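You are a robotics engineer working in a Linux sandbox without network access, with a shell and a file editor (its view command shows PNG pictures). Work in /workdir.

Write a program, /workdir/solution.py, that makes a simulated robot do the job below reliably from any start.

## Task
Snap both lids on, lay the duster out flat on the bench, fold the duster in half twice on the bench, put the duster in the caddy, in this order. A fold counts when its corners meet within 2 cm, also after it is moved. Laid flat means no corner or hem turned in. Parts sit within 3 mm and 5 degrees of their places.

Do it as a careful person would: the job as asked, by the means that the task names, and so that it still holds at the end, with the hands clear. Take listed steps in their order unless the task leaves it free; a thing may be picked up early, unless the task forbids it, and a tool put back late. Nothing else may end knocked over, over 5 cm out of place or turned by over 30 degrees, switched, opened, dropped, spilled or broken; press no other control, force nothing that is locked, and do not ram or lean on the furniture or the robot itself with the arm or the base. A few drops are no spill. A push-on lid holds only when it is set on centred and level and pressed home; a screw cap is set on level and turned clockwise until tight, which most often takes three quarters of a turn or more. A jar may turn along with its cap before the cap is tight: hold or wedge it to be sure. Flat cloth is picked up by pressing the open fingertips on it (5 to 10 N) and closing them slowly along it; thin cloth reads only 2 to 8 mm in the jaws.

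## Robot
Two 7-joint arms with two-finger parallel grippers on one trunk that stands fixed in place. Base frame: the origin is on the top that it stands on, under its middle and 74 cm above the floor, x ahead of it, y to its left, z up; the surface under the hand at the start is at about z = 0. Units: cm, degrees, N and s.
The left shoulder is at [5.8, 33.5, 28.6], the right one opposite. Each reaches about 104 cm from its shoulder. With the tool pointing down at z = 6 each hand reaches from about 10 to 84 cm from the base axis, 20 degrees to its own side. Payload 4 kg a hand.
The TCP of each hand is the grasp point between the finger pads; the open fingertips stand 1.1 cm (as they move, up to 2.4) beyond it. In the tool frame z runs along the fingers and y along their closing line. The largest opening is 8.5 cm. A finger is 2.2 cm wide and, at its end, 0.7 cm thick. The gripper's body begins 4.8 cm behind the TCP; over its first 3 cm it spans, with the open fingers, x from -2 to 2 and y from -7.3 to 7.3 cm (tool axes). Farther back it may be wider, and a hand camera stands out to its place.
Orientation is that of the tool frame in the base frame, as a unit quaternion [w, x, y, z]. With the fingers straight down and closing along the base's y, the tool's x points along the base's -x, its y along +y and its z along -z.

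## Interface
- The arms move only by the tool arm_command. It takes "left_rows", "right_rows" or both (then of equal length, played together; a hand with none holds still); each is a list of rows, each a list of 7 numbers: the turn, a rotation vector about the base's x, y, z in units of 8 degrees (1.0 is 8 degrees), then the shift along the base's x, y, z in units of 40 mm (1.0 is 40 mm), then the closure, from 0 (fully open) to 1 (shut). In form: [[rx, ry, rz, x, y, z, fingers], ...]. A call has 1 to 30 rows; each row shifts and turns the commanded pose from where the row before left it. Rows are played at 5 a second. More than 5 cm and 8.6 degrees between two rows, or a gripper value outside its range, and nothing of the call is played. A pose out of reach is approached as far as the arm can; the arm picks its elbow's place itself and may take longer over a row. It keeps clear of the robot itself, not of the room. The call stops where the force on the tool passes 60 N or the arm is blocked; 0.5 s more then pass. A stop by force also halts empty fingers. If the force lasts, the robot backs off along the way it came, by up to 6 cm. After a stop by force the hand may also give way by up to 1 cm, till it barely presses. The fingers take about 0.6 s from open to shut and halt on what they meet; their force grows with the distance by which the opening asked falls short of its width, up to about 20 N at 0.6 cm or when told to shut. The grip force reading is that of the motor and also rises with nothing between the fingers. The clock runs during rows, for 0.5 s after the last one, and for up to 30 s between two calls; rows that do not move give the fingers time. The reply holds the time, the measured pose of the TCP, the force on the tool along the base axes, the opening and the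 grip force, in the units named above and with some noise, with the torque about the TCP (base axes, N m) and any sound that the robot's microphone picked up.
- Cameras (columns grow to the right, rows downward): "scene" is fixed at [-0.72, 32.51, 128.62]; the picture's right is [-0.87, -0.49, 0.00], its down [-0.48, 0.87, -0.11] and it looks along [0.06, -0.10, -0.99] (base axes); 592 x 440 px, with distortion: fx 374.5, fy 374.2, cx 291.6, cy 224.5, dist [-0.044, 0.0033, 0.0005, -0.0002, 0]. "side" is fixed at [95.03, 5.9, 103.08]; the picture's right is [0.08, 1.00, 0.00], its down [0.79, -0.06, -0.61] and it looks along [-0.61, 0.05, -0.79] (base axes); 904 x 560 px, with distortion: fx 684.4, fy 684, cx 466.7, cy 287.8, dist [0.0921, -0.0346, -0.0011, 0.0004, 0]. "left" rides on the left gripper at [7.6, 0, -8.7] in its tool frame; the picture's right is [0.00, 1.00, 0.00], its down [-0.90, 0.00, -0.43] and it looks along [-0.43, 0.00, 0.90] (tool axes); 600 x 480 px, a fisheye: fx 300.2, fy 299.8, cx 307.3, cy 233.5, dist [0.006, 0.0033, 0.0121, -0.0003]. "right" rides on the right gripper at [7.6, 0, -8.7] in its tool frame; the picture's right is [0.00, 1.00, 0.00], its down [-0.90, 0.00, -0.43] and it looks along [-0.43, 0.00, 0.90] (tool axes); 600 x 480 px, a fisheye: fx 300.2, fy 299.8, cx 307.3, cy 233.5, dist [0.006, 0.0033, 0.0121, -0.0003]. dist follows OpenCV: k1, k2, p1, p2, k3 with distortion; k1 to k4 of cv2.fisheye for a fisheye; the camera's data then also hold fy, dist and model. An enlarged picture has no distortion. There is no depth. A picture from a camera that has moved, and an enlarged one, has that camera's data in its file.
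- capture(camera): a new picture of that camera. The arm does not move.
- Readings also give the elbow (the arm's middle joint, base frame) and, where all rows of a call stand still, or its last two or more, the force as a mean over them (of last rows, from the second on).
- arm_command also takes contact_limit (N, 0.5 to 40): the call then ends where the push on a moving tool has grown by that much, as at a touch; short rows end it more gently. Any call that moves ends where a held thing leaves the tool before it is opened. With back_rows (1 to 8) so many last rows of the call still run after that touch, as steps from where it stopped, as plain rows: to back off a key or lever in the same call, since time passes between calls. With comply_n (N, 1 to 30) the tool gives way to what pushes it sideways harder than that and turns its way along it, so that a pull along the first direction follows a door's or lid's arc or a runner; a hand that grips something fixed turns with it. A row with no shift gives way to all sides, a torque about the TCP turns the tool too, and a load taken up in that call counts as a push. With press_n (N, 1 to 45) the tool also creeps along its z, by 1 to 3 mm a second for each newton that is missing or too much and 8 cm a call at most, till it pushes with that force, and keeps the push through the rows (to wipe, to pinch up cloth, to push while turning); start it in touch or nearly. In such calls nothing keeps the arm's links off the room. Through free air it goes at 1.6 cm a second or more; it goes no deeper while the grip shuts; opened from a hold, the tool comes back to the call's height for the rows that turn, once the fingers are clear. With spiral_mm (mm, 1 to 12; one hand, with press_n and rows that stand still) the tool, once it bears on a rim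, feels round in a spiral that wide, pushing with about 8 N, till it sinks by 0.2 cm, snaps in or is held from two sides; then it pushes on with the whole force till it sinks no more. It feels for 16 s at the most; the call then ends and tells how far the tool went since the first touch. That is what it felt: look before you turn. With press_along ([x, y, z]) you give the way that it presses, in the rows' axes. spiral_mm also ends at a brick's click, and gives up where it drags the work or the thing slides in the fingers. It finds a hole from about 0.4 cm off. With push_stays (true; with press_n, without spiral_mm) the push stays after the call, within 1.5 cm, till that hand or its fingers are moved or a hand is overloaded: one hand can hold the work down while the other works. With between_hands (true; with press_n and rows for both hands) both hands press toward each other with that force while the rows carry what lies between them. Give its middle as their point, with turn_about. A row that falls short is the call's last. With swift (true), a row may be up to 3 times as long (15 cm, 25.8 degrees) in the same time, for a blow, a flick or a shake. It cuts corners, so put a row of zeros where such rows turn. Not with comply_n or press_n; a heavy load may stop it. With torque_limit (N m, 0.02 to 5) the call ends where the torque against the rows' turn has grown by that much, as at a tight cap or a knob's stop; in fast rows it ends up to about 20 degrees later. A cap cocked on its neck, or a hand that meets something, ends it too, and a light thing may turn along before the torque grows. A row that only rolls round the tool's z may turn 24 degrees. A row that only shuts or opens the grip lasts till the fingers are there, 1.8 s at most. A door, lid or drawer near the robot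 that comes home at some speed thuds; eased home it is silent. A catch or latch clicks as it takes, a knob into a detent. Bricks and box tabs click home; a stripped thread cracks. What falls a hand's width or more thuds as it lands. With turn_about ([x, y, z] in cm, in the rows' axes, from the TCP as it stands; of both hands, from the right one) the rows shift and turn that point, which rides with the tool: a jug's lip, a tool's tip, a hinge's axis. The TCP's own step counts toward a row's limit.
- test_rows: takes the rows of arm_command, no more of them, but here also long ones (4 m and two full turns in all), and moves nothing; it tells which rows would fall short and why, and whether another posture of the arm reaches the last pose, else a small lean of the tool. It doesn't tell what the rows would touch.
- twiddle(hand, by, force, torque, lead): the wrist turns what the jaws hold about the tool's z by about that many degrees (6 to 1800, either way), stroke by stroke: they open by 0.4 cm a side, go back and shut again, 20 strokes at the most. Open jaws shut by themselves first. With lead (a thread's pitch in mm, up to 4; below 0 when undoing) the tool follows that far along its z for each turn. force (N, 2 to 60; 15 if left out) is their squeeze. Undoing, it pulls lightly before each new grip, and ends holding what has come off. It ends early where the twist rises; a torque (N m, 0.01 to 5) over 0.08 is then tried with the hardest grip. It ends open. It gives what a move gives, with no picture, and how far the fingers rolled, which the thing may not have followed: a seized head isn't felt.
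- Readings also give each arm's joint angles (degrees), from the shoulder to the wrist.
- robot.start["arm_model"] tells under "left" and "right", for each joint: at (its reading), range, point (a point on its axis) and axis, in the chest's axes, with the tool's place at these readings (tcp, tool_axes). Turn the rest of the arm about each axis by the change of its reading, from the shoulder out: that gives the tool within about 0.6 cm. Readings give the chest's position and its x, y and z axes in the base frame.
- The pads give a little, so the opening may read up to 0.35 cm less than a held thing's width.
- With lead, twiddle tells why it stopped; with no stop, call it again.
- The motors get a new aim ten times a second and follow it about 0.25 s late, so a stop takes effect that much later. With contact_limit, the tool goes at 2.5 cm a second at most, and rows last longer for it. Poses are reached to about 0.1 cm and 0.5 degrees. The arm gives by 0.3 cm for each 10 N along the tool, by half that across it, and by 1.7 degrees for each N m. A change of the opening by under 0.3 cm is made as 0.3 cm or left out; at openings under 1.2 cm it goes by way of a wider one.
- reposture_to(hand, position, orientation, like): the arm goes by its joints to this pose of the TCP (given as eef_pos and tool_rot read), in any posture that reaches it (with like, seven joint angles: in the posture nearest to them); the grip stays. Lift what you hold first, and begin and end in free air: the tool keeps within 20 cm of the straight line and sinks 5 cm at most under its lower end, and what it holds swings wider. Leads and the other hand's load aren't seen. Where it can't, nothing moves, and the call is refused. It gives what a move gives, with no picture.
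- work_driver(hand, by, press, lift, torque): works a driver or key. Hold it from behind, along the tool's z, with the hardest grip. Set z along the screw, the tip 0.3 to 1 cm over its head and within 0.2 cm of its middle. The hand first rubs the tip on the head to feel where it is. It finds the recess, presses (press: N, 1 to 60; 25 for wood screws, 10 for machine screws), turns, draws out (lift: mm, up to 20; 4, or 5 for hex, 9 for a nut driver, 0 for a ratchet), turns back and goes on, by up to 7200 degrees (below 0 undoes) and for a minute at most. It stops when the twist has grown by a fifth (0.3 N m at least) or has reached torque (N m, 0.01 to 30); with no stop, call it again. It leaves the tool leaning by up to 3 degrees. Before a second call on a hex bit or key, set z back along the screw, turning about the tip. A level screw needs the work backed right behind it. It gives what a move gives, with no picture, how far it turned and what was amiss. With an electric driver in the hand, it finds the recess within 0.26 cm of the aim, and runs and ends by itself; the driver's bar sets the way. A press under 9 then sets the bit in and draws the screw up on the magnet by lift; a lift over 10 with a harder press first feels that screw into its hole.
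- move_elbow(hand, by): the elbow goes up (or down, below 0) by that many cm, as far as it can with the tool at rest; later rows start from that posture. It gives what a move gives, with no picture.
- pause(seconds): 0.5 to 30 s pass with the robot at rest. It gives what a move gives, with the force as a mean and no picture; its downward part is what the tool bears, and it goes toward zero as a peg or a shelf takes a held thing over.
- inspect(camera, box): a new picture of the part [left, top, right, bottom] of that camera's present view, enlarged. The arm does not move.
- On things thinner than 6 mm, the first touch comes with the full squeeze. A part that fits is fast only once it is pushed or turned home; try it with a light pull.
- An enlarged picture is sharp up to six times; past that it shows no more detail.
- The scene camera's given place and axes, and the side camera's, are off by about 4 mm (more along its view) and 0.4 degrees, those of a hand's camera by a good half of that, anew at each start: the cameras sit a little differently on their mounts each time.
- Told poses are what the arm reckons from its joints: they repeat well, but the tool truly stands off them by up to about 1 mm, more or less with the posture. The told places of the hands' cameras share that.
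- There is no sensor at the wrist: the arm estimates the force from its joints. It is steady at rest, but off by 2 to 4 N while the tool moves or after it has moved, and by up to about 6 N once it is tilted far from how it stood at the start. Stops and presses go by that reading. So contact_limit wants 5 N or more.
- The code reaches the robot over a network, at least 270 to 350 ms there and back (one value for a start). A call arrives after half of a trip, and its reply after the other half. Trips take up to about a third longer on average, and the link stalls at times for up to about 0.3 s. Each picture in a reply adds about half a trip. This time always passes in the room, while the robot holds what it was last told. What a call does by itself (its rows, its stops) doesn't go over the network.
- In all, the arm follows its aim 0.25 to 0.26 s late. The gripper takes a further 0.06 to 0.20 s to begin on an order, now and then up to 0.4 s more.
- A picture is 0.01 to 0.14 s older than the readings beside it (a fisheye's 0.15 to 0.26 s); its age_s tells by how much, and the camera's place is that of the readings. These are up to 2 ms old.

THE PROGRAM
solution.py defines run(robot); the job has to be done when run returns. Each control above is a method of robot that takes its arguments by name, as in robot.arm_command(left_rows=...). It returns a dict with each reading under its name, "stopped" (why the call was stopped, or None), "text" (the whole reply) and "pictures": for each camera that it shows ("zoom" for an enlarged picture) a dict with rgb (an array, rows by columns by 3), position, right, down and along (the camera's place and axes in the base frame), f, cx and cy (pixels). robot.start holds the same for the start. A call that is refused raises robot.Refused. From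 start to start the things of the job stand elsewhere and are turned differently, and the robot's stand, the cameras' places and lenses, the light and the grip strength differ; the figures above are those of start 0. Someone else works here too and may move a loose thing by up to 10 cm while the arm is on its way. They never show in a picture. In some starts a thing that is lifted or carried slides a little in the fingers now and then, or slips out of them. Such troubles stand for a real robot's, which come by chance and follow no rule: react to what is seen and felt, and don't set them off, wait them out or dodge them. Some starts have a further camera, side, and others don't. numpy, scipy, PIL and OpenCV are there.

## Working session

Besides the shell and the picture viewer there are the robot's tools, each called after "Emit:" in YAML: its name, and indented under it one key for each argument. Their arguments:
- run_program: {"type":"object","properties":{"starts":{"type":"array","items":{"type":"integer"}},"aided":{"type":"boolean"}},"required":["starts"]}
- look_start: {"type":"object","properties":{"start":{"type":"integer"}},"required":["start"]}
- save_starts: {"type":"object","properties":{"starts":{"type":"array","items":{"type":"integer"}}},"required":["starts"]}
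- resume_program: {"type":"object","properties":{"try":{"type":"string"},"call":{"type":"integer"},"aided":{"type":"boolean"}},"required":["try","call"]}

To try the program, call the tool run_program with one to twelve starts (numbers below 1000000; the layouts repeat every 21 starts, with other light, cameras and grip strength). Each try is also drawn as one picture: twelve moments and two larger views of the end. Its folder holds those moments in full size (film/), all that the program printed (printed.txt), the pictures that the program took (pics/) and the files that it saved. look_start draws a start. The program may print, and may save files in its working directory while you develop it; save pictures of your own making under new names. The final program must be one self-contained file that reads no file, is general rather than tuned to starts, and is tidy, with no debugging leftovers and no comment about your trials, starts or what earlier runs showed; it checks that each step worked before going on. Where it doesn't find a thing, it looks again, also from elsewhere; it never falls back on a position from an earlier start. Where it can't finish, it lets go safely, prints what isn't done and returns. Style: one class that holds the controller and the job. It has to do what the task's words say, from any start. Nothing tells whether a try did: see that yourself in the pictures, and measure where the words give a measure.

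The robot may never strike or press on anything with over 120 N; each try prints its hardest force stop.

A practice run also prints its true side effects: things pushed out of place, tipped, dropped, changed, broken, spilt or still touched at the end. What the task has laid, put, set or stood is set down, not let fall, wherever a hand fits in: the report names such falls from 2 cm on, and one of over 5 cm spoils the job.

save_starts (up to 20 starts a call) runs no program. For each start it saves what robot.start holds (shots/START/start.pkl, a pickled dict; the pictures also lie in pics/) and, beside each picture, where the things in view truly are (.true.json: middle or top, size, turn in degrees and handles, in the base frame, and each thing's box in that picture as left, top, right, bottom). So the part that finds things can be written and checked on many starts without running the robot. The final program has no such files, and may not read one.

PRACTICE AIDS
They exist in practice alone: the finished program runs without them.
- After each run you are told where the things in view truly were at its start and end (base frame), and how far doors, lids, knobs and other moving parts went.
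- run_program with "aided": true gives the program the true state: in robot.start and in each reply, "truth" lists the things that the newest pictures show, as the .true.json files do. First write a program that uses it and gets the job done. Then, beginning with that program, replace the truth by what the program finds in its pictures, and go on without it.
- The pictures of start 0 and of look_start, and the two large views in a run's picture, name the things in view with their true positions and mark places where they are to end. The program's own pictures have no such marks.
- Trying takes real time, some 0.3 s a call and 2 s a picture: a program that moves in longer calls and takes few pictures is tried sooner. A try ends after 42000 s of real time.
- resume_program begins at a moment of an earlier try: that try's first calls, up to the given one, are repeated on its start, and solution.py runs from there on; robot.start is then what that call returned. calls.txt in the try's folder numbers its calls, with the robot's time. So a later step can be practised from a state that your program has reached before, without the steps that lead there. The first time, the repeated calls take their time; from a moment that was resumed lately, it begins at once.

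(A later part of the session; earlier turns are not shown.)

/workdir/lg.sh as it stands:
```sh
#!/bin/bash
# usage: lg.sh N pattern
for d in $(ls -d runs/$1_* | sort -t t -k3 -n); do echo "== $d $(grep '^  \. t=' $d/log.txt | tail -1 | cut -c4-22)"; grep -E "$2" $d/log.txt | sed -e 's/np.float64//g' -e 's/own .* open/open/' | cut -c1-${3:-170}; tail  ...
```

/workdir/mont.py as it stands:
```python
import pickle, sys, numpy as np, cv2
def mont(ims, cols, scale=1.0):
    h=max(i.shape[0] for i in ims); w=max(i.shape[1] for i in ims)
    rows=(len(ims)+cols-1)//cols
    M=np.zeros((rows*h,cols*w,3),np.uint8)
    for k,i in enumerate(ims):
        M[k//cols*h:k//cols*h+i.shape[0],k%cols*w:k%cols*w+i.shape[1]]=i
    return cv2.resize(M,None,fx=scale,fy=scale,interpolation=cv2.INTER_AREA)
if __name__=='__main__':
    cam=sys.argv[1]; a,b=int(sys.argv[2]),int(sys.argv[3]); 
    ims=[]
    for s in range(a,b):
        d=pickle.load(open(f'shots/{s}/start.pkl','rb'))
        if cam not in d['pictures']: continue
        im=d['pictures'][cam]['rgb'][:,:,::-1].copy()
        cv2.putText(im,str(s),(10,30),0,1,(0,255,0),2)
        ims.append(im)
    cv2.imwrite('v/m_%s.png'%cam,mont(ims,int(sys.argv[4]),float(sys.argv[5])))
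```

```bash
cd /workdir && ./lg.sh 014 'SHAPE|PLAN|PINCH|SLIP|STUCK|TEST|REPOSTURE|FLAT|SPAN' 150
```

```text
== runs/014_start3  t=339.1 (1021s) L 
REPOSTURE left [-14.7, 10.1, 6.2, 104.4, -1.4, 65.5, -158.5] clock: 15.8
SHAPE 176 faults 1.81 20.98 drags 0 edges [9.1, 10.5, 13.8]
PINCH {'left': (0, 1.15, 25.4)}
SHAPE 364 faults 7.25 17.15 drags 1 edges [3.8, 7.2, 9.2]
PLAN 3 [ 1. -0.]
PINCH {'left': (0, 0.3, 6.0), 'right': (0, 0.41, 28.0)}
SPAN 22.8 4.5 [ 0.9 -2.6  1.1] [0.9 2.3 0. ]
SHAPE 404 faults 3.22 24.65 drags 0 edges [3.4, 4.8, 7.7]
PINCH {'left': (0, 0.41, 27.4)}
SHAPE 364 faults 5.1 12.76 drags 1 edges [8.0, 8.1, 9.4]
PINCH {'left': (0, 0.22, 27.5)}
SHAPE 429 faults 3.09 14.67 drags 2 edges [2.9, 5.1, 10.2]
PLAN 2 [1. 0.]
PINCH {'left': (0, 0.18, 9.5), 'right': (0, 0.3, 3.9)}
SPAN 23.7 8.5 [ 1.6 -3.   0.2] [0.  2.1 0.7]
SHAPE 528 faults 4.64 22.68 drags 0 edges [2.7, 3.2, 4.2]
PLAN 38 [-1. -0.]
PINCH {'left': (0, 0.22, 27.6), 'right': (0, 0.3, 27.7)}
SPAN 24.0 3.0 [ 0.6 -3.9  0.7] [ 0.3  1.6 -0.5]
SHAPE 842 faults 0.89 5.88 drags 0 edges [0.2, 0.8, 1.0]
PLAN 0 [1. 0.]
PINCH {'left': (0, 0.3, 7.1), 'right': (0, 0.22, 28.3)}
SPAN 27.5 1.2 [ 1.5 -3.7  2.4] [1.6 1.6 1. ]
SLIP ['left', 'right']
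SHAPE 865 faults 1.32 4.85 drags 0 edges [0.4, 0.8, 1.2]
PLAN 0 [ 1. -0.]
PINCH {'left': (0, 0.3, 6.5), 'right': (0, 0.22, 28.1)}
SPAN 26.5 0.7 [-0.2 -3.   0.9] [-0.3  1.7  0.7]
SHAPE 691 faults 1.0 12.35 drags 0 edges [0.7, 1.0, 2.6]
PLAN 0 [1. 0.]
PINCH {'left': (0, 0.18, 9.2), 'right': (0, 0.3, 7.3)}
SPAN 28.7 1.9 [ 0.4 -4.8  0.1] [-0.2  2.7  0.4]
STUCK the duster is not spread out flat
== runs/014_start6  t=332.0 (1014s) L 
SHAPE 207 faults 1.52 23.12 drags 0 edges [6.8, 7.8, 12.3]
PINCH {'left': (0, 0.41, 36.1)}
SHAPE 235 faults 3.82 20.63 drags 1 edges [3.0, 9.1, 11.6]
PLAN 59 [-1. -0.]
PINCH {'left': (0, 0.31, 35.7), 'right': (1, 0.24, 35.8)}
SPAN 17.5 9.0 [-0.2 -1.3 -0.5] [ 1.1  0.9 -0.9]
SHAPE 477 faults 5.36 17.3 drags 0 edges [0.7, 3.7, 5.6]
PLAN 100 [-1. -0.]
PINCH {'left': (27, 0.27, 9.1), 'right': (12, 0.37, 35.9)}
SPAN 26.5 1.7 [ 0.9 -3.6  0.1] [-0.1  2.3 -0.4]
SHAPE 594 faults 1.41 12.12 drags 0 edges [1.0, 2.3, 5.4]
PLAN 0 [ 1. -0.]
PINCH {'left': (0, 0.41, 3.6), 'right': (0, 0.24, 22.6)}
SPAN 28.2 1.1 [-0.6 -3.4  0.6] [-0.5  3.3  0.4]
SHAPE 841 faults 0.93 6.05 drags 0 edges [0.1, 2.3, 3.0]
PLAN 74 [-1. -0.]
PINCH {'left': (23, 0.2, 35.6), 'right': (0, 0.24, 35.8)}
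SPAN 28.7 0.2 [-1.9 -2.8  0.4] [2.  2.5 0.2]
SHAPE 823 faults 0.86 5.21 drags 0 edges [1.2, 1.3, 2.3]
PLAN 0 [ 1. -0.]
PINCH {'left': (0, 0.31, 4.8), 'right': (0, 0.24, 35.9)}
SPAN 28.7 0.8 [ 0.  -2.6  0.1] [1.2 1.3 1.2]
SHAPE 1012 faults 0.93 1.14 drags 0 edges [0.5, 0.8, 1.1]
FLAT at 238.7
PINCH {'left': (0, 0.24, 35.6), 'right': (0, 0.24, 36.2)}
PINCH {'left': (0, 0.24, 35.7), 'right': (0, 0.2, 36.0)}
PLAN 0 [1. 0.]
PINCH {'left': (0, 0.24, 35.9), 'right': (0, 0.24, 35.1)}
PLAN 41 [ 0. -1.]
PINCH {'left': (6, 0.2, 35.7), 'right': (4, 0.24, 36.0)}
== runs/014_start7  t=311.5 (984s) L [
SHAPE 179 faults 2.36 26.77 drags 0 edges [7.1, 10.8, 14.0]
PINCH {'left': (0, 0.43, 20.7)}
SHAPE 300 faults 4.55 21.25 drags 1 edges [2.5, 8.6, 8.6]
PLAN 38 [-1.  0.]
PINCH {'left': (0, 0.35, 20.6), 'right': (0, 0.27, 4.2)}
SPAN 24.5 1.8 [ 0.1 -3.2  0. ] [-1.3  3.1 -1.2]
SHAPE 469 faults 8.4 13.74 drags 0 edges [1.8, 4.7, 8.7]
PLAN 58 [-1.  0.]
PINCH {'left': (16, 0.76, 17.6), 'right': (2, 0.32, 2.4)}
SPAN 26.6 8.8 [-0.6 -1.7  0.2] [ 0.9 -0.1  0. ]
SLIP ['right']
SHAPE 442 faults 4.44 16.57 drags 0 edges [3.5, 6.7, 12.1]
PINCH {'left': (0, 1.08, 20.7)}
SHAPE 523 faults 10.3 16.84 drags 1 edges [4.4, 4.9, 7.9]
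PINCH {'left': (0, 0.24, 21.0)}
SHAPE 371 faults 24.04 21.94 drags 2 edges [3.3, 6.7, 7.5]
PLAN 0 [1. 0.]
PINCH {'left': (0, 0.19, 20.8), 'right': (0, 0.27, 6.9)}
SPAN 29.3 6.2 [-1.2 -3.2  0.9] [-1.   3.8 -0.4]
SHAPE 448 faults 5.17 14.5 drags 0 edges [6.2, 6.7, 8.0]
PINCH {'left': (0, 0.24, 20.0)}
SHAPE 342 faults 3.84 18.01 drags 1 edges [5.7, 8.1, 8.3]
PINCH {'left': (0, 1.08, 18.5)}
SHAPE 284 faults 8.17 21.23 drags 2 edges [6.2, 6.8, 7.1]
PLAN 0 [ 1. -0.]
PINCH {'left': (0, 0.32, 21.0), 'right': (0, 0.35, 4.1)}
SPAN 28.1 8.3 [-0.2 -4.  -0.8] [-1.   4.3 -0.7]
STUCK the duster is not spread out flat
== runs/014_start9  t=274.3 (955s) L [
SHAPE 196 faults 3.46 19.83 drags 0 edges [9.2, 9.5, 17.3]
PINCH {'left': (0, 0.48, 31.1)}
SHAPE 268 faults 3.36 19.0 drags 1 edges [6.5, 6.5, 9.9]
PINCH {'left': (0, 0.23, 30.4)}
SHAPE 374 faults 4.69 19.54 drags 2 edges [4.4, 5.6, 9.4]
PLAN 1 [ 1. -0.]
PINCH {'left': (0, 0.2, 30.9), 'right': (0, 0.33, 8.9)}
SPAN 27.4 7.0 [ 0.8 -2.   0.3] [1.6 3.3 0. ]
SHAPE 524 faults 22.83 33.63 drags 0 edges [2.1, 4.9, 5.5]
PLAN 42 [-1. -0.]
SHAPE 527 faults 20.17 30.99 drags 0 edges [1.6, 4.7, 5.4]
PLAN 44 [-1. -0.]
SHAPE 530 faults 18.23 29.54 drags 0 edges [1.3, 4.7, 5.3]
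PLAN 44 [-1. -0.]
PINCH {'left': (0, 0.33, 4.9), 'right': (0, 0.75, 0.0)}
SPAN 21.7 4.8 [ 0.5 -0.2  0.8] [1.  0.5 0.5]
SLIP ['left']
SHAPE 318 faults 3.73 19.3 drags 0 edges [3.3, 4.6, 8.4]
PINCH {'left': (0, 0.6, 8.2)}
SHAPE 269 faults 2.57 19.5 drags 1 edges [7.3, 7.7, 8.7]
PINCH {'left': (0, 0.56, 6.4)}
SHAPE 211 faults 4.91 23.33 drags 2 edges [3.3, 3.4, 7.5]
PLAN 45 [-1.  0.]
PINCH {'left': (0, 0.36, 5.5), 'right': (0, 0.29, 4.5)}
SPAN 22.3 8.3 [-0.5 -1.3 -0.2] [3.9 0.2 0. ]
STUCK the duster is not spread out flat
== runs/014_start10  t=311.8 (1050s) L 
SHAPE 172 faults 2.19 21.78 drags 0 edges [7.8, 10.3]
PINCH {'left': (0, 0.44, 27.7)}
SHAPE 276 faults 12.65 14.74 drags 1 edges [4.8, 8.4, 8.6]
PINCH {'left': (0, 0.44, 3.5)}
SHAPE 221 faults 3.15 20.85 drags 2 edges [2.5, 5.4, 7.0]
PLAN 59 [-1.  0.]
PINCH {'left': (0, 0.48, 17.8), 'right': (0, 0.28, 5.6)}
SPAN 22.9 5.3 [0.9 0.1 3.2] [0.4 0.7 0.7]
SHAPE 282 faults 4.57 23.58 drags 0 edges [4.7, 7.3, 7.5]
PINCH {'left': (0, 0.24, 7.8)}
SHAPE 353 faults 4.17 17.19 drags 1 edges [4.2, 7.5, 8.2]
PINCH {'left': (0, 0.28, 6.7)}
SHAPE 471 faults 22.67 13.48 drags 2 edges [1.2, 3.8, 15.4]
PLAN 54 [-1.  0.]
PINCH {'left': (0, 0.48, 26.8), 'right': (0, 0.2, 26.6)}
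SPAN 25.2 1.7 [ 3.9 -3.6  2.1] [0.4 2.5 0.5]
SHAPE 478 faults 2.08 14.85 drags 0 edges [0.7, 5.2, 5.2]
PLAN 94 [-1. -0.]
PINCH {'left': (28, 0.32, 26.5), 'right': (14, 0.0, 0.0)}
SHAPE 499 faults 1.02 16.15 drags 0 edges [2.6, 4.5, 4.9]
PLAN 82 [-1.  0.]
PINCH {'left': (24, 0.48, 27.0), 'right': (0, 0.48, 4.4)}
SPAN 23.1 0.6 [ 1.3 -0.3  1.3] [0.8 1.3 0. ]
SHAPE 515 faults 1.06 20.53 drags 0 edges [1.9, 3.5, 5.0]
PLAN 2 [1. 0.]
PINCH {'left': (1, 0.28, 2.9), 'right': (0, 0.28, 3.7)}
SPAN 26.9 0.8 [ 1.3 -0.7 -0.8] [0.2 1.7 0.5]
STUCK the duster is not spread out flat
== runs/014_start12  t=301.0 (1062s) L 
SHAPE 190 faults 3.21 17.61 drags 0 edges [12.3, 13.4, 13.7]
PINCH {'left': (0, 0.44, 22.7)}
SHAPE 226 faults 16.55 20.66 drags 1 edges [3.4, 9.6, 10.6]
PLAN 46 [-1. -0.]
PINCH {'left': (2, 0.24, 22.8), 'right': (2, 0.32, 22.9)}
SPAN 16.3 7.2 [-0.1  0.  -2. ] [-0.2  0.2 -1. ]
SHAPE 459 faults 11.07 8.73 drags 0 edges [4.9, 5.1, 5.7]
PINCH {'left': (0, 0.2, 22.9)}
SHAPE 523 faults 13.84 15.4 drags 1 edges [2.6, 8.4, 15.7]
PLAN 1 [ 1. -0.]
PINCH {'left': (0, 0.28, 22.3), 'right': (0, 0.28, 3.4)}
SPAN 25.6 4.1 [-0.1 -2.4 -2. ] [-1.7  2.8 -0.4]
SHAPE 617 faults 2.53 12.92 drags 0 edges [2.0, 3.4, 4.5]
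PLAN 0 [1. 0.]
PINCH {'left': (0, 0.36, 4.9), 'right': (0, 0.4, 5.4)}
SPAN 26.4 1.3 [-0.7 -2.9  0.4] [ 0.2  3.  -0.1]
SHAPE 564 faults 0.55 13.54 drags 0 edges [0.6, 1.5, 4.7]
PLAN 0 [ 1. -0.]
PINCH {'left': (0, 0.76, 16.2), 'right': (0, 0.36, 22.7)}
SPAN 28.7 0.4 [-0.1 -1.5 -1.5] [-1.   1.8  1. ]
SHAPE 285 faults 1.01 23.17 drags 0 edges [0.0, 4.4, 8.6]
PLAN 46 [-1.  0.]
PINCH {'left': (0, 0.28, 6.3), 'right': (0, 0.0, 18.8)}
SHAPE 286 faults 1.24 24.45 drags 0 edges [0.1, 1.0, 11.0]
PLAN 0 [ 1. -0.]
PINCH {'left': (0, 0.52, 22.9), 'right': (0, 0.64, 11.8)}
SPAN 26.8 0.9 [ 0.5 -0.6 -0.1] [-1.7  3.4  0.5]
SHAPE 335 faults 2.04 21.2 drags 0 edges [2.4, 3.1, 11.8]
PLAN 46 [-1. -0.]
PINCH {'left': (0, 0.24, 23.1), 'right': (0, 0.32, 22.6)}
SPAN 28.9 1.2 [ 0.4 -4.2 -1.7] [ 0.5  3.4 -0.5]
STUCK the duster is not spread out flat
== runs/014_start13  t=319.5 (944s) L [
REPOSTURE left [-16.0, 10.3, 4.4, 104.2, -0.9, 65.8, -159.1] clock: 15.9
SHAPE 197 faults 2.02 22.19 drags 0 edges [13.4, 15.1, 15.4]
PINCH {'left': (0, 0.4, 39.9)}
SHAPE 260 faults 6.43 19.45 drags 1 edges [6.6, 8.9, 12.3]
PINCH {'left': (0, 0.24, 39.7)}
SHAPE 393 faults 3.5 19.83 drags 2 edges [5.0, 6.7, 7.0]
PLAN 8 [ 1. -0.]
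PINCH {'left': (1, 0.84, 37.3), 'right': (2, 0.4, 9.9)}
SPAN 16.4 3.4 [-0.1 -3.1  0.3] [0.3 2.8 0.8]
SHAPE 719 faults 3.38 10.04 drags 0 edges [0.0, 1.7]
PLAN 38 [-1.  0.]
PINCH {'left': (0, 0.24, 37.6), 'right': (0, 0.24, 40.3)}
SPAN 27.5 0.8 [ 0.9 -1.8  0.4] [-0.1  3.1  1.1]
SHAPE 822 faults 1.17 7.1 drags 0 edges [0.0, 1.6, 2.1]
PLAN 0 [ 1. -0.]
PINCH {'left': (0, 0.24, 38.8), 'right': (0, 0.24, 40.0)}
SPAN 27.8 0.7 [ 0.7 -3.1 -0.9] [-0.3  3.5  0.7]
SHAPE 975 faults 0.64 0.41 drags 0 edges [0.3, 0.4, 0.5]
FLAT at 207.2
PINCH {'left': (0, 0.24, 33.8), 'right': (0, 0.29, 34.0)}
PINCH {'left': (0, 0.2, 32.0), 'right': (0, 0.24, 30.1)}
PLAN 0 [1. 0.]
PINCH {'left': (0, 0.24, 39.7), 'right': (0, 0.29, 39.3)}
PLAN 29 [-0.  1.]
PINCH {'left': (5, 0.24, 40.0), 'right': (4, 0.33, 6.4)}
== runs/014_start14  t=344.0 (1247s) L 
REPOSTURE left [-13.7, 10.0, 7.0, 104.6, -1.5, 65.4, -158.8] clock: 16.3
SHAPE 174 faults 4.3 19.71 drags 0 edges [10.0, 13.0]
PINCH {'left': (0, 0.75, 25.9)}
SHAPE 150 faults 1.98 20.4 drags 1 edges [11.6]
PINCH {'left': (0, 0.47, 32.9)}
SHAPE 170 faults 2.84 19.86 drags 2 edges [8.8, 10.4, 11.7]
PLAN 8 [ 1. -0.]
PINCH {'left': (2, 0.36, 25.6), 'right': (2, 0.29, 4.3)}
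SPAN 15.9 8.7 [ 0.4 -4.   0.9] [ 0.   2.7 -0.5]
SHAPE 277 faults 3.44 20.14 drags 0 edges [3.7, 5.9, 7.1]
PINCH {'left': (0, 0.23, 32.2)}
SHAPE 248 faults 8.56 18.09 drags 1 edges [5.0, 7.9, 10.0]
PINCH {'left': (0, 0.47, 33.3)}
SHAPE 249 faults 2.78 19.97 drags 2 edges [1.8, 6.7, 6.9]
PLAN 34 [-1. -0.]
PINCH {'left': (0, 0.31, 33.1), 'right': (0, 0.31, 12.0)}
SPAN 24.6 6.2 [ 1.2 -2.9  0.1] [0.1 4.5 0.5]
SHAPE 351 faults 6.57 14.69 drags 0 edges [3.4, 4.9, 5.2]
PINCH {'left': (0, 0.31, 32.8)}
SHAPE 291 faults 4.86 23.52 drags 1 edges [4.8, 5.5, 6.8]
PINCH {'left': (0, 0.31, 33.0)}
SHAPE 313 faults 2.7 15.28 drags 2 edges [5.5, 5.7, 6.4]
PLAN 3 [1. 0.]
PINCH {'left': (0, 0.52, 32.8), 'right': (0, 0.44, 7.0)}
SPAN 22.6 5.0 [ 0.  -3.8 -0.4] [ 0.4  4.  -1.5]
STUCK the duster is not spread out flat
== runs/014_start15  t=311.8 (1096s) L 
REPOSTURE left [-14.6, 10.2, 6.1, 104.3, -1.2, 65.7, -158.9] clock: 3.4
SHAPE 248 faults 8.43 14.95 drags 0 edges [8.9, 8.9, 9.8]
PINCH {'left': (0, 0.48, 33.8)}
SHAPE 320 faults 2.51 19.02 drags 1 edges [1.8, 10.6, 11.1]
PLAN 36 [-1. -0.]
PINCH {'left': (0, 0.44, 33.6), 'right': (0, 0.29, 7.1)}
SPAN 25.5 3.1 [-0.1 -2.4 -0.2] [-0.2  2.2 -0.4]
SHAPE 468 faults 14.84 13.85 drags 0 edges [0.8, 6.2, 9.3]
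PLAN 60 [-1. -0.]
PINCH {'left': (20, 0.4, 34.0), 'right': (2, 0.24, 31.0)}
SPAN 28.2 1.6 [-0.2 -1.8  0.1] [-0.5  3.2  0.8]
SHAPE 481 faults 3.91 22.66 drags 0 edges [4.2, 4.6, 6.6]
PINCH {'left': (0, 0.29, 33.4)}
SHAPE 406 faults 6.38 17.06 drags 1 edges [12.0, 13.7]
PINCH {'left': (0, 0.33, 4.1)}
SHAPE 275 faults 2.82 22.26 drags 2 edges [4.3, 4.6, 5.2]
PLAN 0 [ 1. -0.]
PINCH {'left': (0, 0.24, 34.3), 'right': (0, 0.29, 33.7)}
SPAN 19.7 7.6 [-0.3 -2.6 -2.2] [1.4 3.3 0.4]
SHAPE 459 faults 4.94 19.16 drags 0 edges [3.4, 6.5, 10.2]
PINCH {'left': (0, 0.48, 3.8)}
SHAPE 262 faults 4.91 17.05 drags 1 edges [3.9, 5.1, 8.8]
PLAN 6 [1. 0.]
PINCH {'left': (0, 0.35, 33.6), 'right': (0, 0.24, 33.8)}
SPAN 21.0 7.8 [-1.3 -2.5 -0.9] [-0.7  3.7 -0.4]
SHAPE 307 faults 2.45 19.32 drags 0 edges [2.2, 7.5, 8.2]
PLAN 0 [ 1. -0.]
PINCH {'left': (0, 0.35, 27.5), 'right': (0, 0.24, 33.9)}
SPAN 28.2 3.3 [ 0.4 -3.4 -1.3] [ 0.4  2.8 -0.3]
STUCK the duster is not spread out flat
== runs/014_start16  t=310.9 (999s) L [
REPOSTURE left [-14.6, 10.3, 6.1, 104.3, -1.2, 65.8, -158.8] clock: 3.0
SHAPE 187 faults 5.61 17.48 drags 0 edges [9.4, 10.0, 14.6]
PINCH {'left': (0, 0.47, 15.0)}
SHAPE 255 faults 5.8 17.08 drags 1 edges [9.8, 12.9, 13.7]
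PINCH {'left': (0, 0.74, 18.6)}
SHAPE 292 faults 4.14 19.92 drags 2 edges [6.4, 7.2, 7.3]
PINCH {'left': (0, 0.27, 21.5)}
SHAPE 355 faults 13.16 22.47 drags 3 edges [2.4, 7.2, 11.8]
PLAN 6 [ 1. -0.]
PINCH {'left': (0, 0.39, 21.5), 'right': (0, 0.27, 9.6)}
SPAN 24.4 3.8 [ 2.2 -2.2  1. ] [1.7 2.5 0.5]
SHAPE 614 faults 4.92 28.22 drags 0 edges [0.6, 4.7, 5.6]
PLAN 39 [-1. -0.]
PINCH {'left': (0, 0.23, 8.7), 'right': (0, 0.27, 5.8)}
SPAN 28.0 2.4 [ 0.2 -3.6  0.7] [0.5 2.4 2.1]
SHAPE 796 faults 1.05 6.17 drags 0 edges [0.5, 1.7, 2.4]
PLAN 0 [1. 0.]
PINCH {'left': (0, 0.27, 6.0), 'right': (0, 0.23, 22.2)}
SPAN 27.2 1.5 [ 2.  -0.7  0.8] [ 0.8  1.8 -0.5]
SHAPE 980 faults 0.62 0.8 drags 0 edges [0.0, 0.2, 0.7]
FLAT at 226.2
PINCH {'left': (0, 0.23, 22.4), 'right': (0, 0.55, 2.3)}
PINCH {'left': (0, 0.23, 9.6), 'right': (0, 0.27, 10.0)}
PLAN 0 [1. 0.]
PINCH {'left': (0, 0.23, 21.4), 'right': (0, 0.23, 21.3)}
== runs/014_start17  t=334.6 (1132s) L 
SHAPE 174 faults 4.42 19.35 drags 0 edges [11.8, 15.4, 18.5]
PINCH {'left': (0, 0.36, 41.8)}
SHAPE 244 faults 5.2 21.92 drags 1 edges [6.5, 7.5, 10.4]
PINCH {'left': (0, 0.36, 41.5)}
SHAPE 347 faults 10.08 17.55 drags 2 edges [6.7, 9.5, 10.2]
PLAN 0 [ 1. -0.]
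PINCH {'left': (0, 0.28, 41.9), 'right': (0, 0.24, 41.6)}
SPAN 21.5 8.3 [ 1.2 -2.4 -0.5] [0.4 3.9 0.3]
SHAPE 423 faults 1.91 19.02 drags 0 edges [3.2, 4.7, 8.0]
PINCH {'left': (0, 0.4, 42.2)}
SHAPE 325 faults 4.4 17.32 drags 1 edges [3.6, 8.5, 8.6]
PLAN 45 [-1. -0.]
PINCH {'left': (0, 0.36, 12.2), 'right': (0, 0.44, 12.4)}
SPAN 26.6 6.5 [-1.2 -2.7  0.4] [-0.2  1.8  0.9]
SHAPE 340 faults 4.22 19.67 drags 0 edges [4.7, 6.6, 7.8]
PINCH {'left': (0, 0.28, 15.7)}
SHAPE 313 faults 3.7 19.08 drags 1 edges [2.8, 10.1]
PLAN 0 [1. 0.]
PINCH {'left': (0, 0.36, 4.3), 'right': (0, 0.2, 41.7)}
SPAN 29.0 7.4 [ 0.3 -0.1 -0.8] [0.  1.5 0.4]
SHAPE 529 faults 8.73 7.08 drags 0 edges [3.6, 4.1, 7.6]
PINCH {'left': (0, 0.28, 42.5)}
SHAPE 398 faults 7.25 16.18 drags 1 edges [8.8, 9.5, 9.8]
PINCH {'left': (0, 0.24, 41.6)}
STUCK the duster is not spread out flat
== runs/014_start19  t=345.9 (1232s) L 
SHAPE 241 faults 4.82 19.55 drags 0 edges [10.8, 14.0, 14.7]
PINCH {'left': (0, 0.6, 11.1)}
SHAPE 243 faults 6.67 15.36 drags 1 edges [10.2, 10.7, 11.1]
PINCH {'left': (0, 0.4, 4.3)}
SHAPE 254 faults 3.5 20.2 drags 2 edges [6.1, 6.7, 7.3]
PLAN 0 [ 1. -0.]
PINCH {'left': (0, 0.4, 31.8), 'right': (0, 0.35, 9.1)}
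SPAN 20.7 8.5 [ 0.4 -2.4  0.7] [-0.4  3.1  1.4]
SHAPE 298 faults 3.12 21.07 drags 0 edges [2.7, 5.4, 9.2]
PLAN 0 [1. 0.]
PINCH {'left': (0, 0.35, 31.7), 'right': (0, 0.47, 32.2)}
SPAN 29.3 3.1 [-0.6 -4.2 -1. ] [0.2 4.4 0.5]
SHAPE 342 faults 6.03 16.49 drags 0 edges [6.0, 6.1, 7.0]
PINCH {'left': (0, 0.47, 5.4)}
SHAPE 288 faults 8.5 18.69 drags 1 edges [6.1, 8.8, 10.1]
PINCH {'left': (0, 0.45, 32.1)}
SHAPE 210 faults 5.49 17.74 drags 2 edges [6.5, 10.9, 11.0]
PLAN 8 [ 1. -0.]
PINCH {'left': (0, 0.53, 5.8), 'right': (4, 0.33, 22.4)}
SPAN 15.9 8.6 [ 0.7 -1.  -0.3] [-1.3  1.7  2.2]
SHAPE 295 faults 6.36 19.25 drags 0 edges [1.9, 5.9, 8.3]
PLAN 0 [1. 0.]
PINCH {'left': (0, 0.4, 31.5), 'right': (0, 0.25, 32.0)}
SPAN 26.4 4.5 [-0.6 -3.7  0.3] [-0.1  4.   0.1]
SHAPE 359 faults 2.42 18.81 drags 0 edges [3.8, 7.2, 12.7]
PINCH {'left': (0, 0.4, 4.8)}
STUCK the duster is not spread out flat
```

```bash
cd /workdir && ls runs/014_start19/ && cat vw.py && python3 vw.py 5 0.72 runs/014_start19/v*.png runs/014_start17/v*.png
```

```text
calls.txt
film
film.png
log.txt
pics
printed.txt
solution.py
v01_drag.pkl
v01_drag.png
v02_drag.pkl
v02_drag.png
v03_two.pkl
v03_two.png
v04_two.pkl
v04_two.png
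v05_drag.pkl
v05_drag.png
v06_drag.pkl
v06_drag.png
v07_two.pkl
v07_two.png
v08_two.pkl
v08_two.png
v09_drag.pkl
v09_drag.png
v10_end.pkl
v10_end.png
import sys, cv2
from mont import mont
cols=int(sys.argv[1]); sc=float(sys.argv[2])
ims=[]
for f in sys.argv[3:]:
    im=cv2.imread(f); cv2.putText(im,f.split('/')[-1][:-4],(5,22),0,0.7,(0,255,0),2); ims.append(im)
cv2.imwrite('v/m.png',mont(ims,cols,sc))
```

View /workdir/v/m.png

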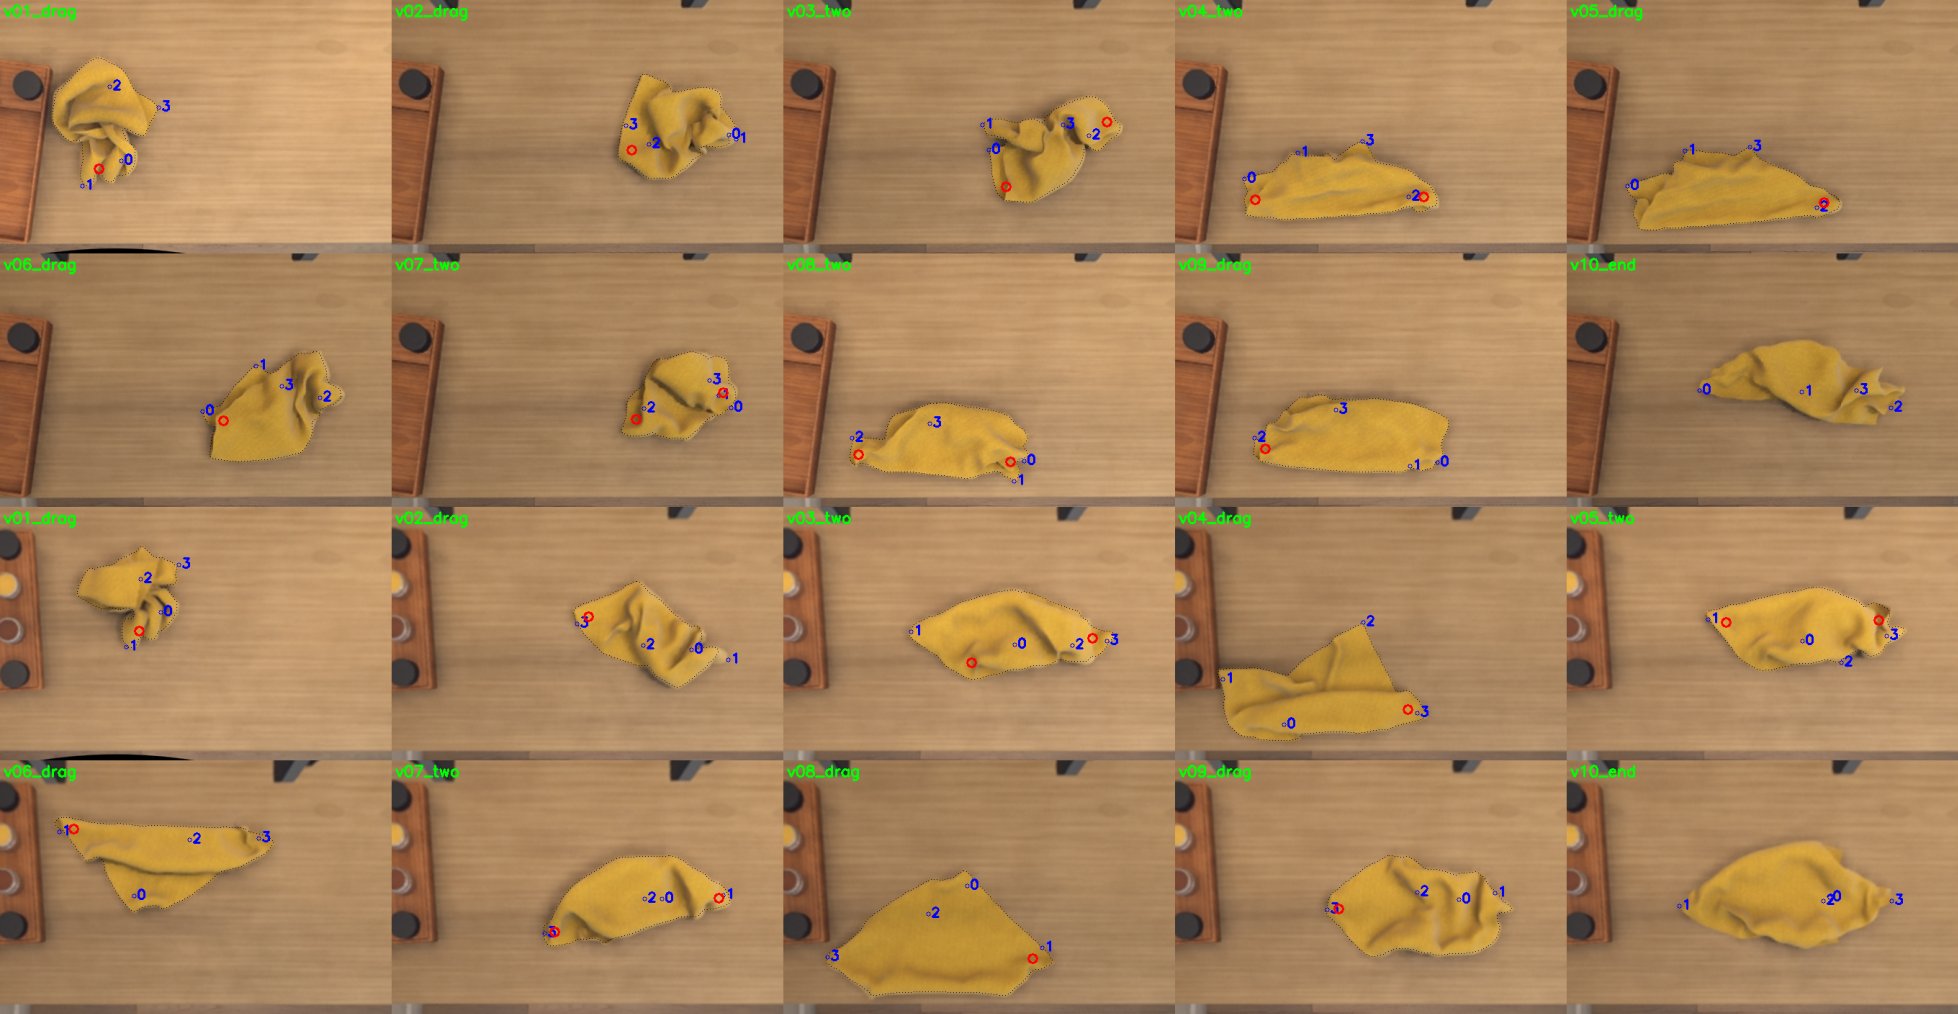

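```bash
cd /workdir && python3 vw.py 5 0.72 runs/014_start3/v*.png runs/014_start12/v*.png && cp v/m.png v/m1.png && python3 vw.py 5 0.72 runs/014_start7/v*.png runs/014_start15/v*.png
```

```text
(no output)
```

View /workdir/v/m1.png

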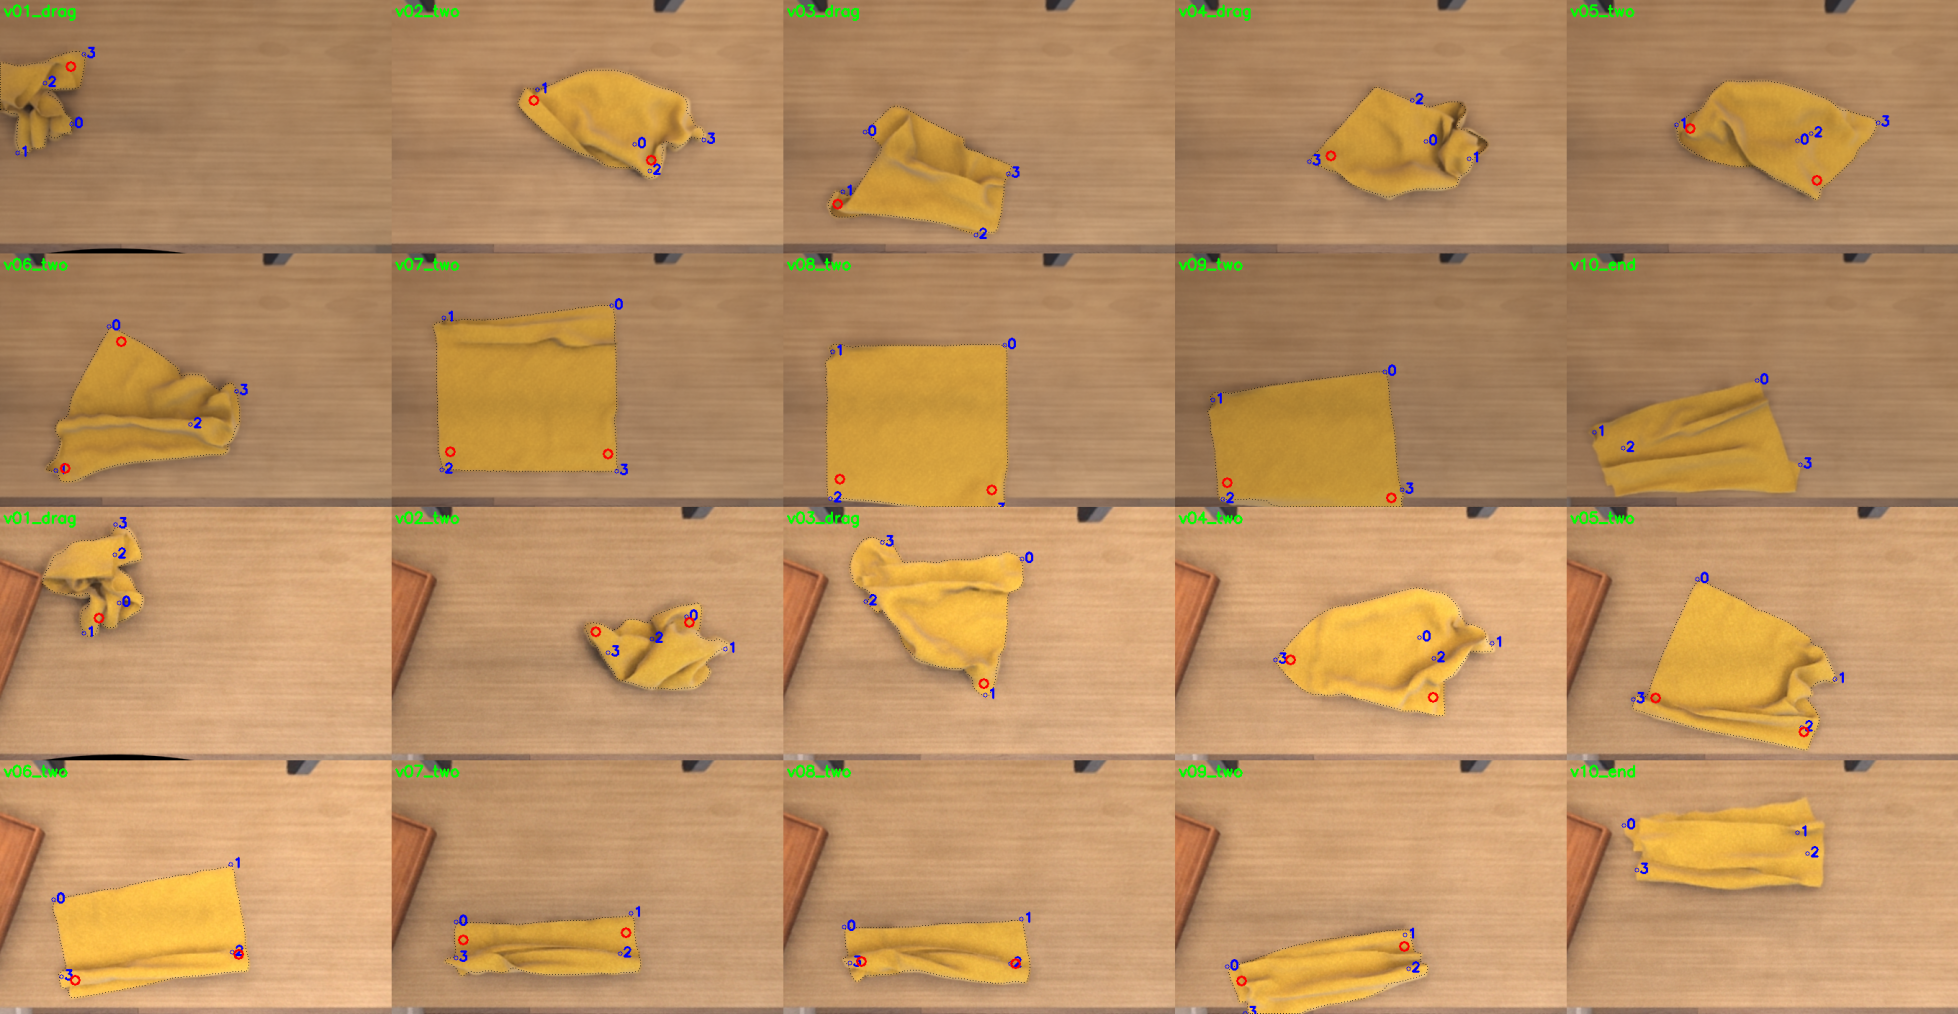

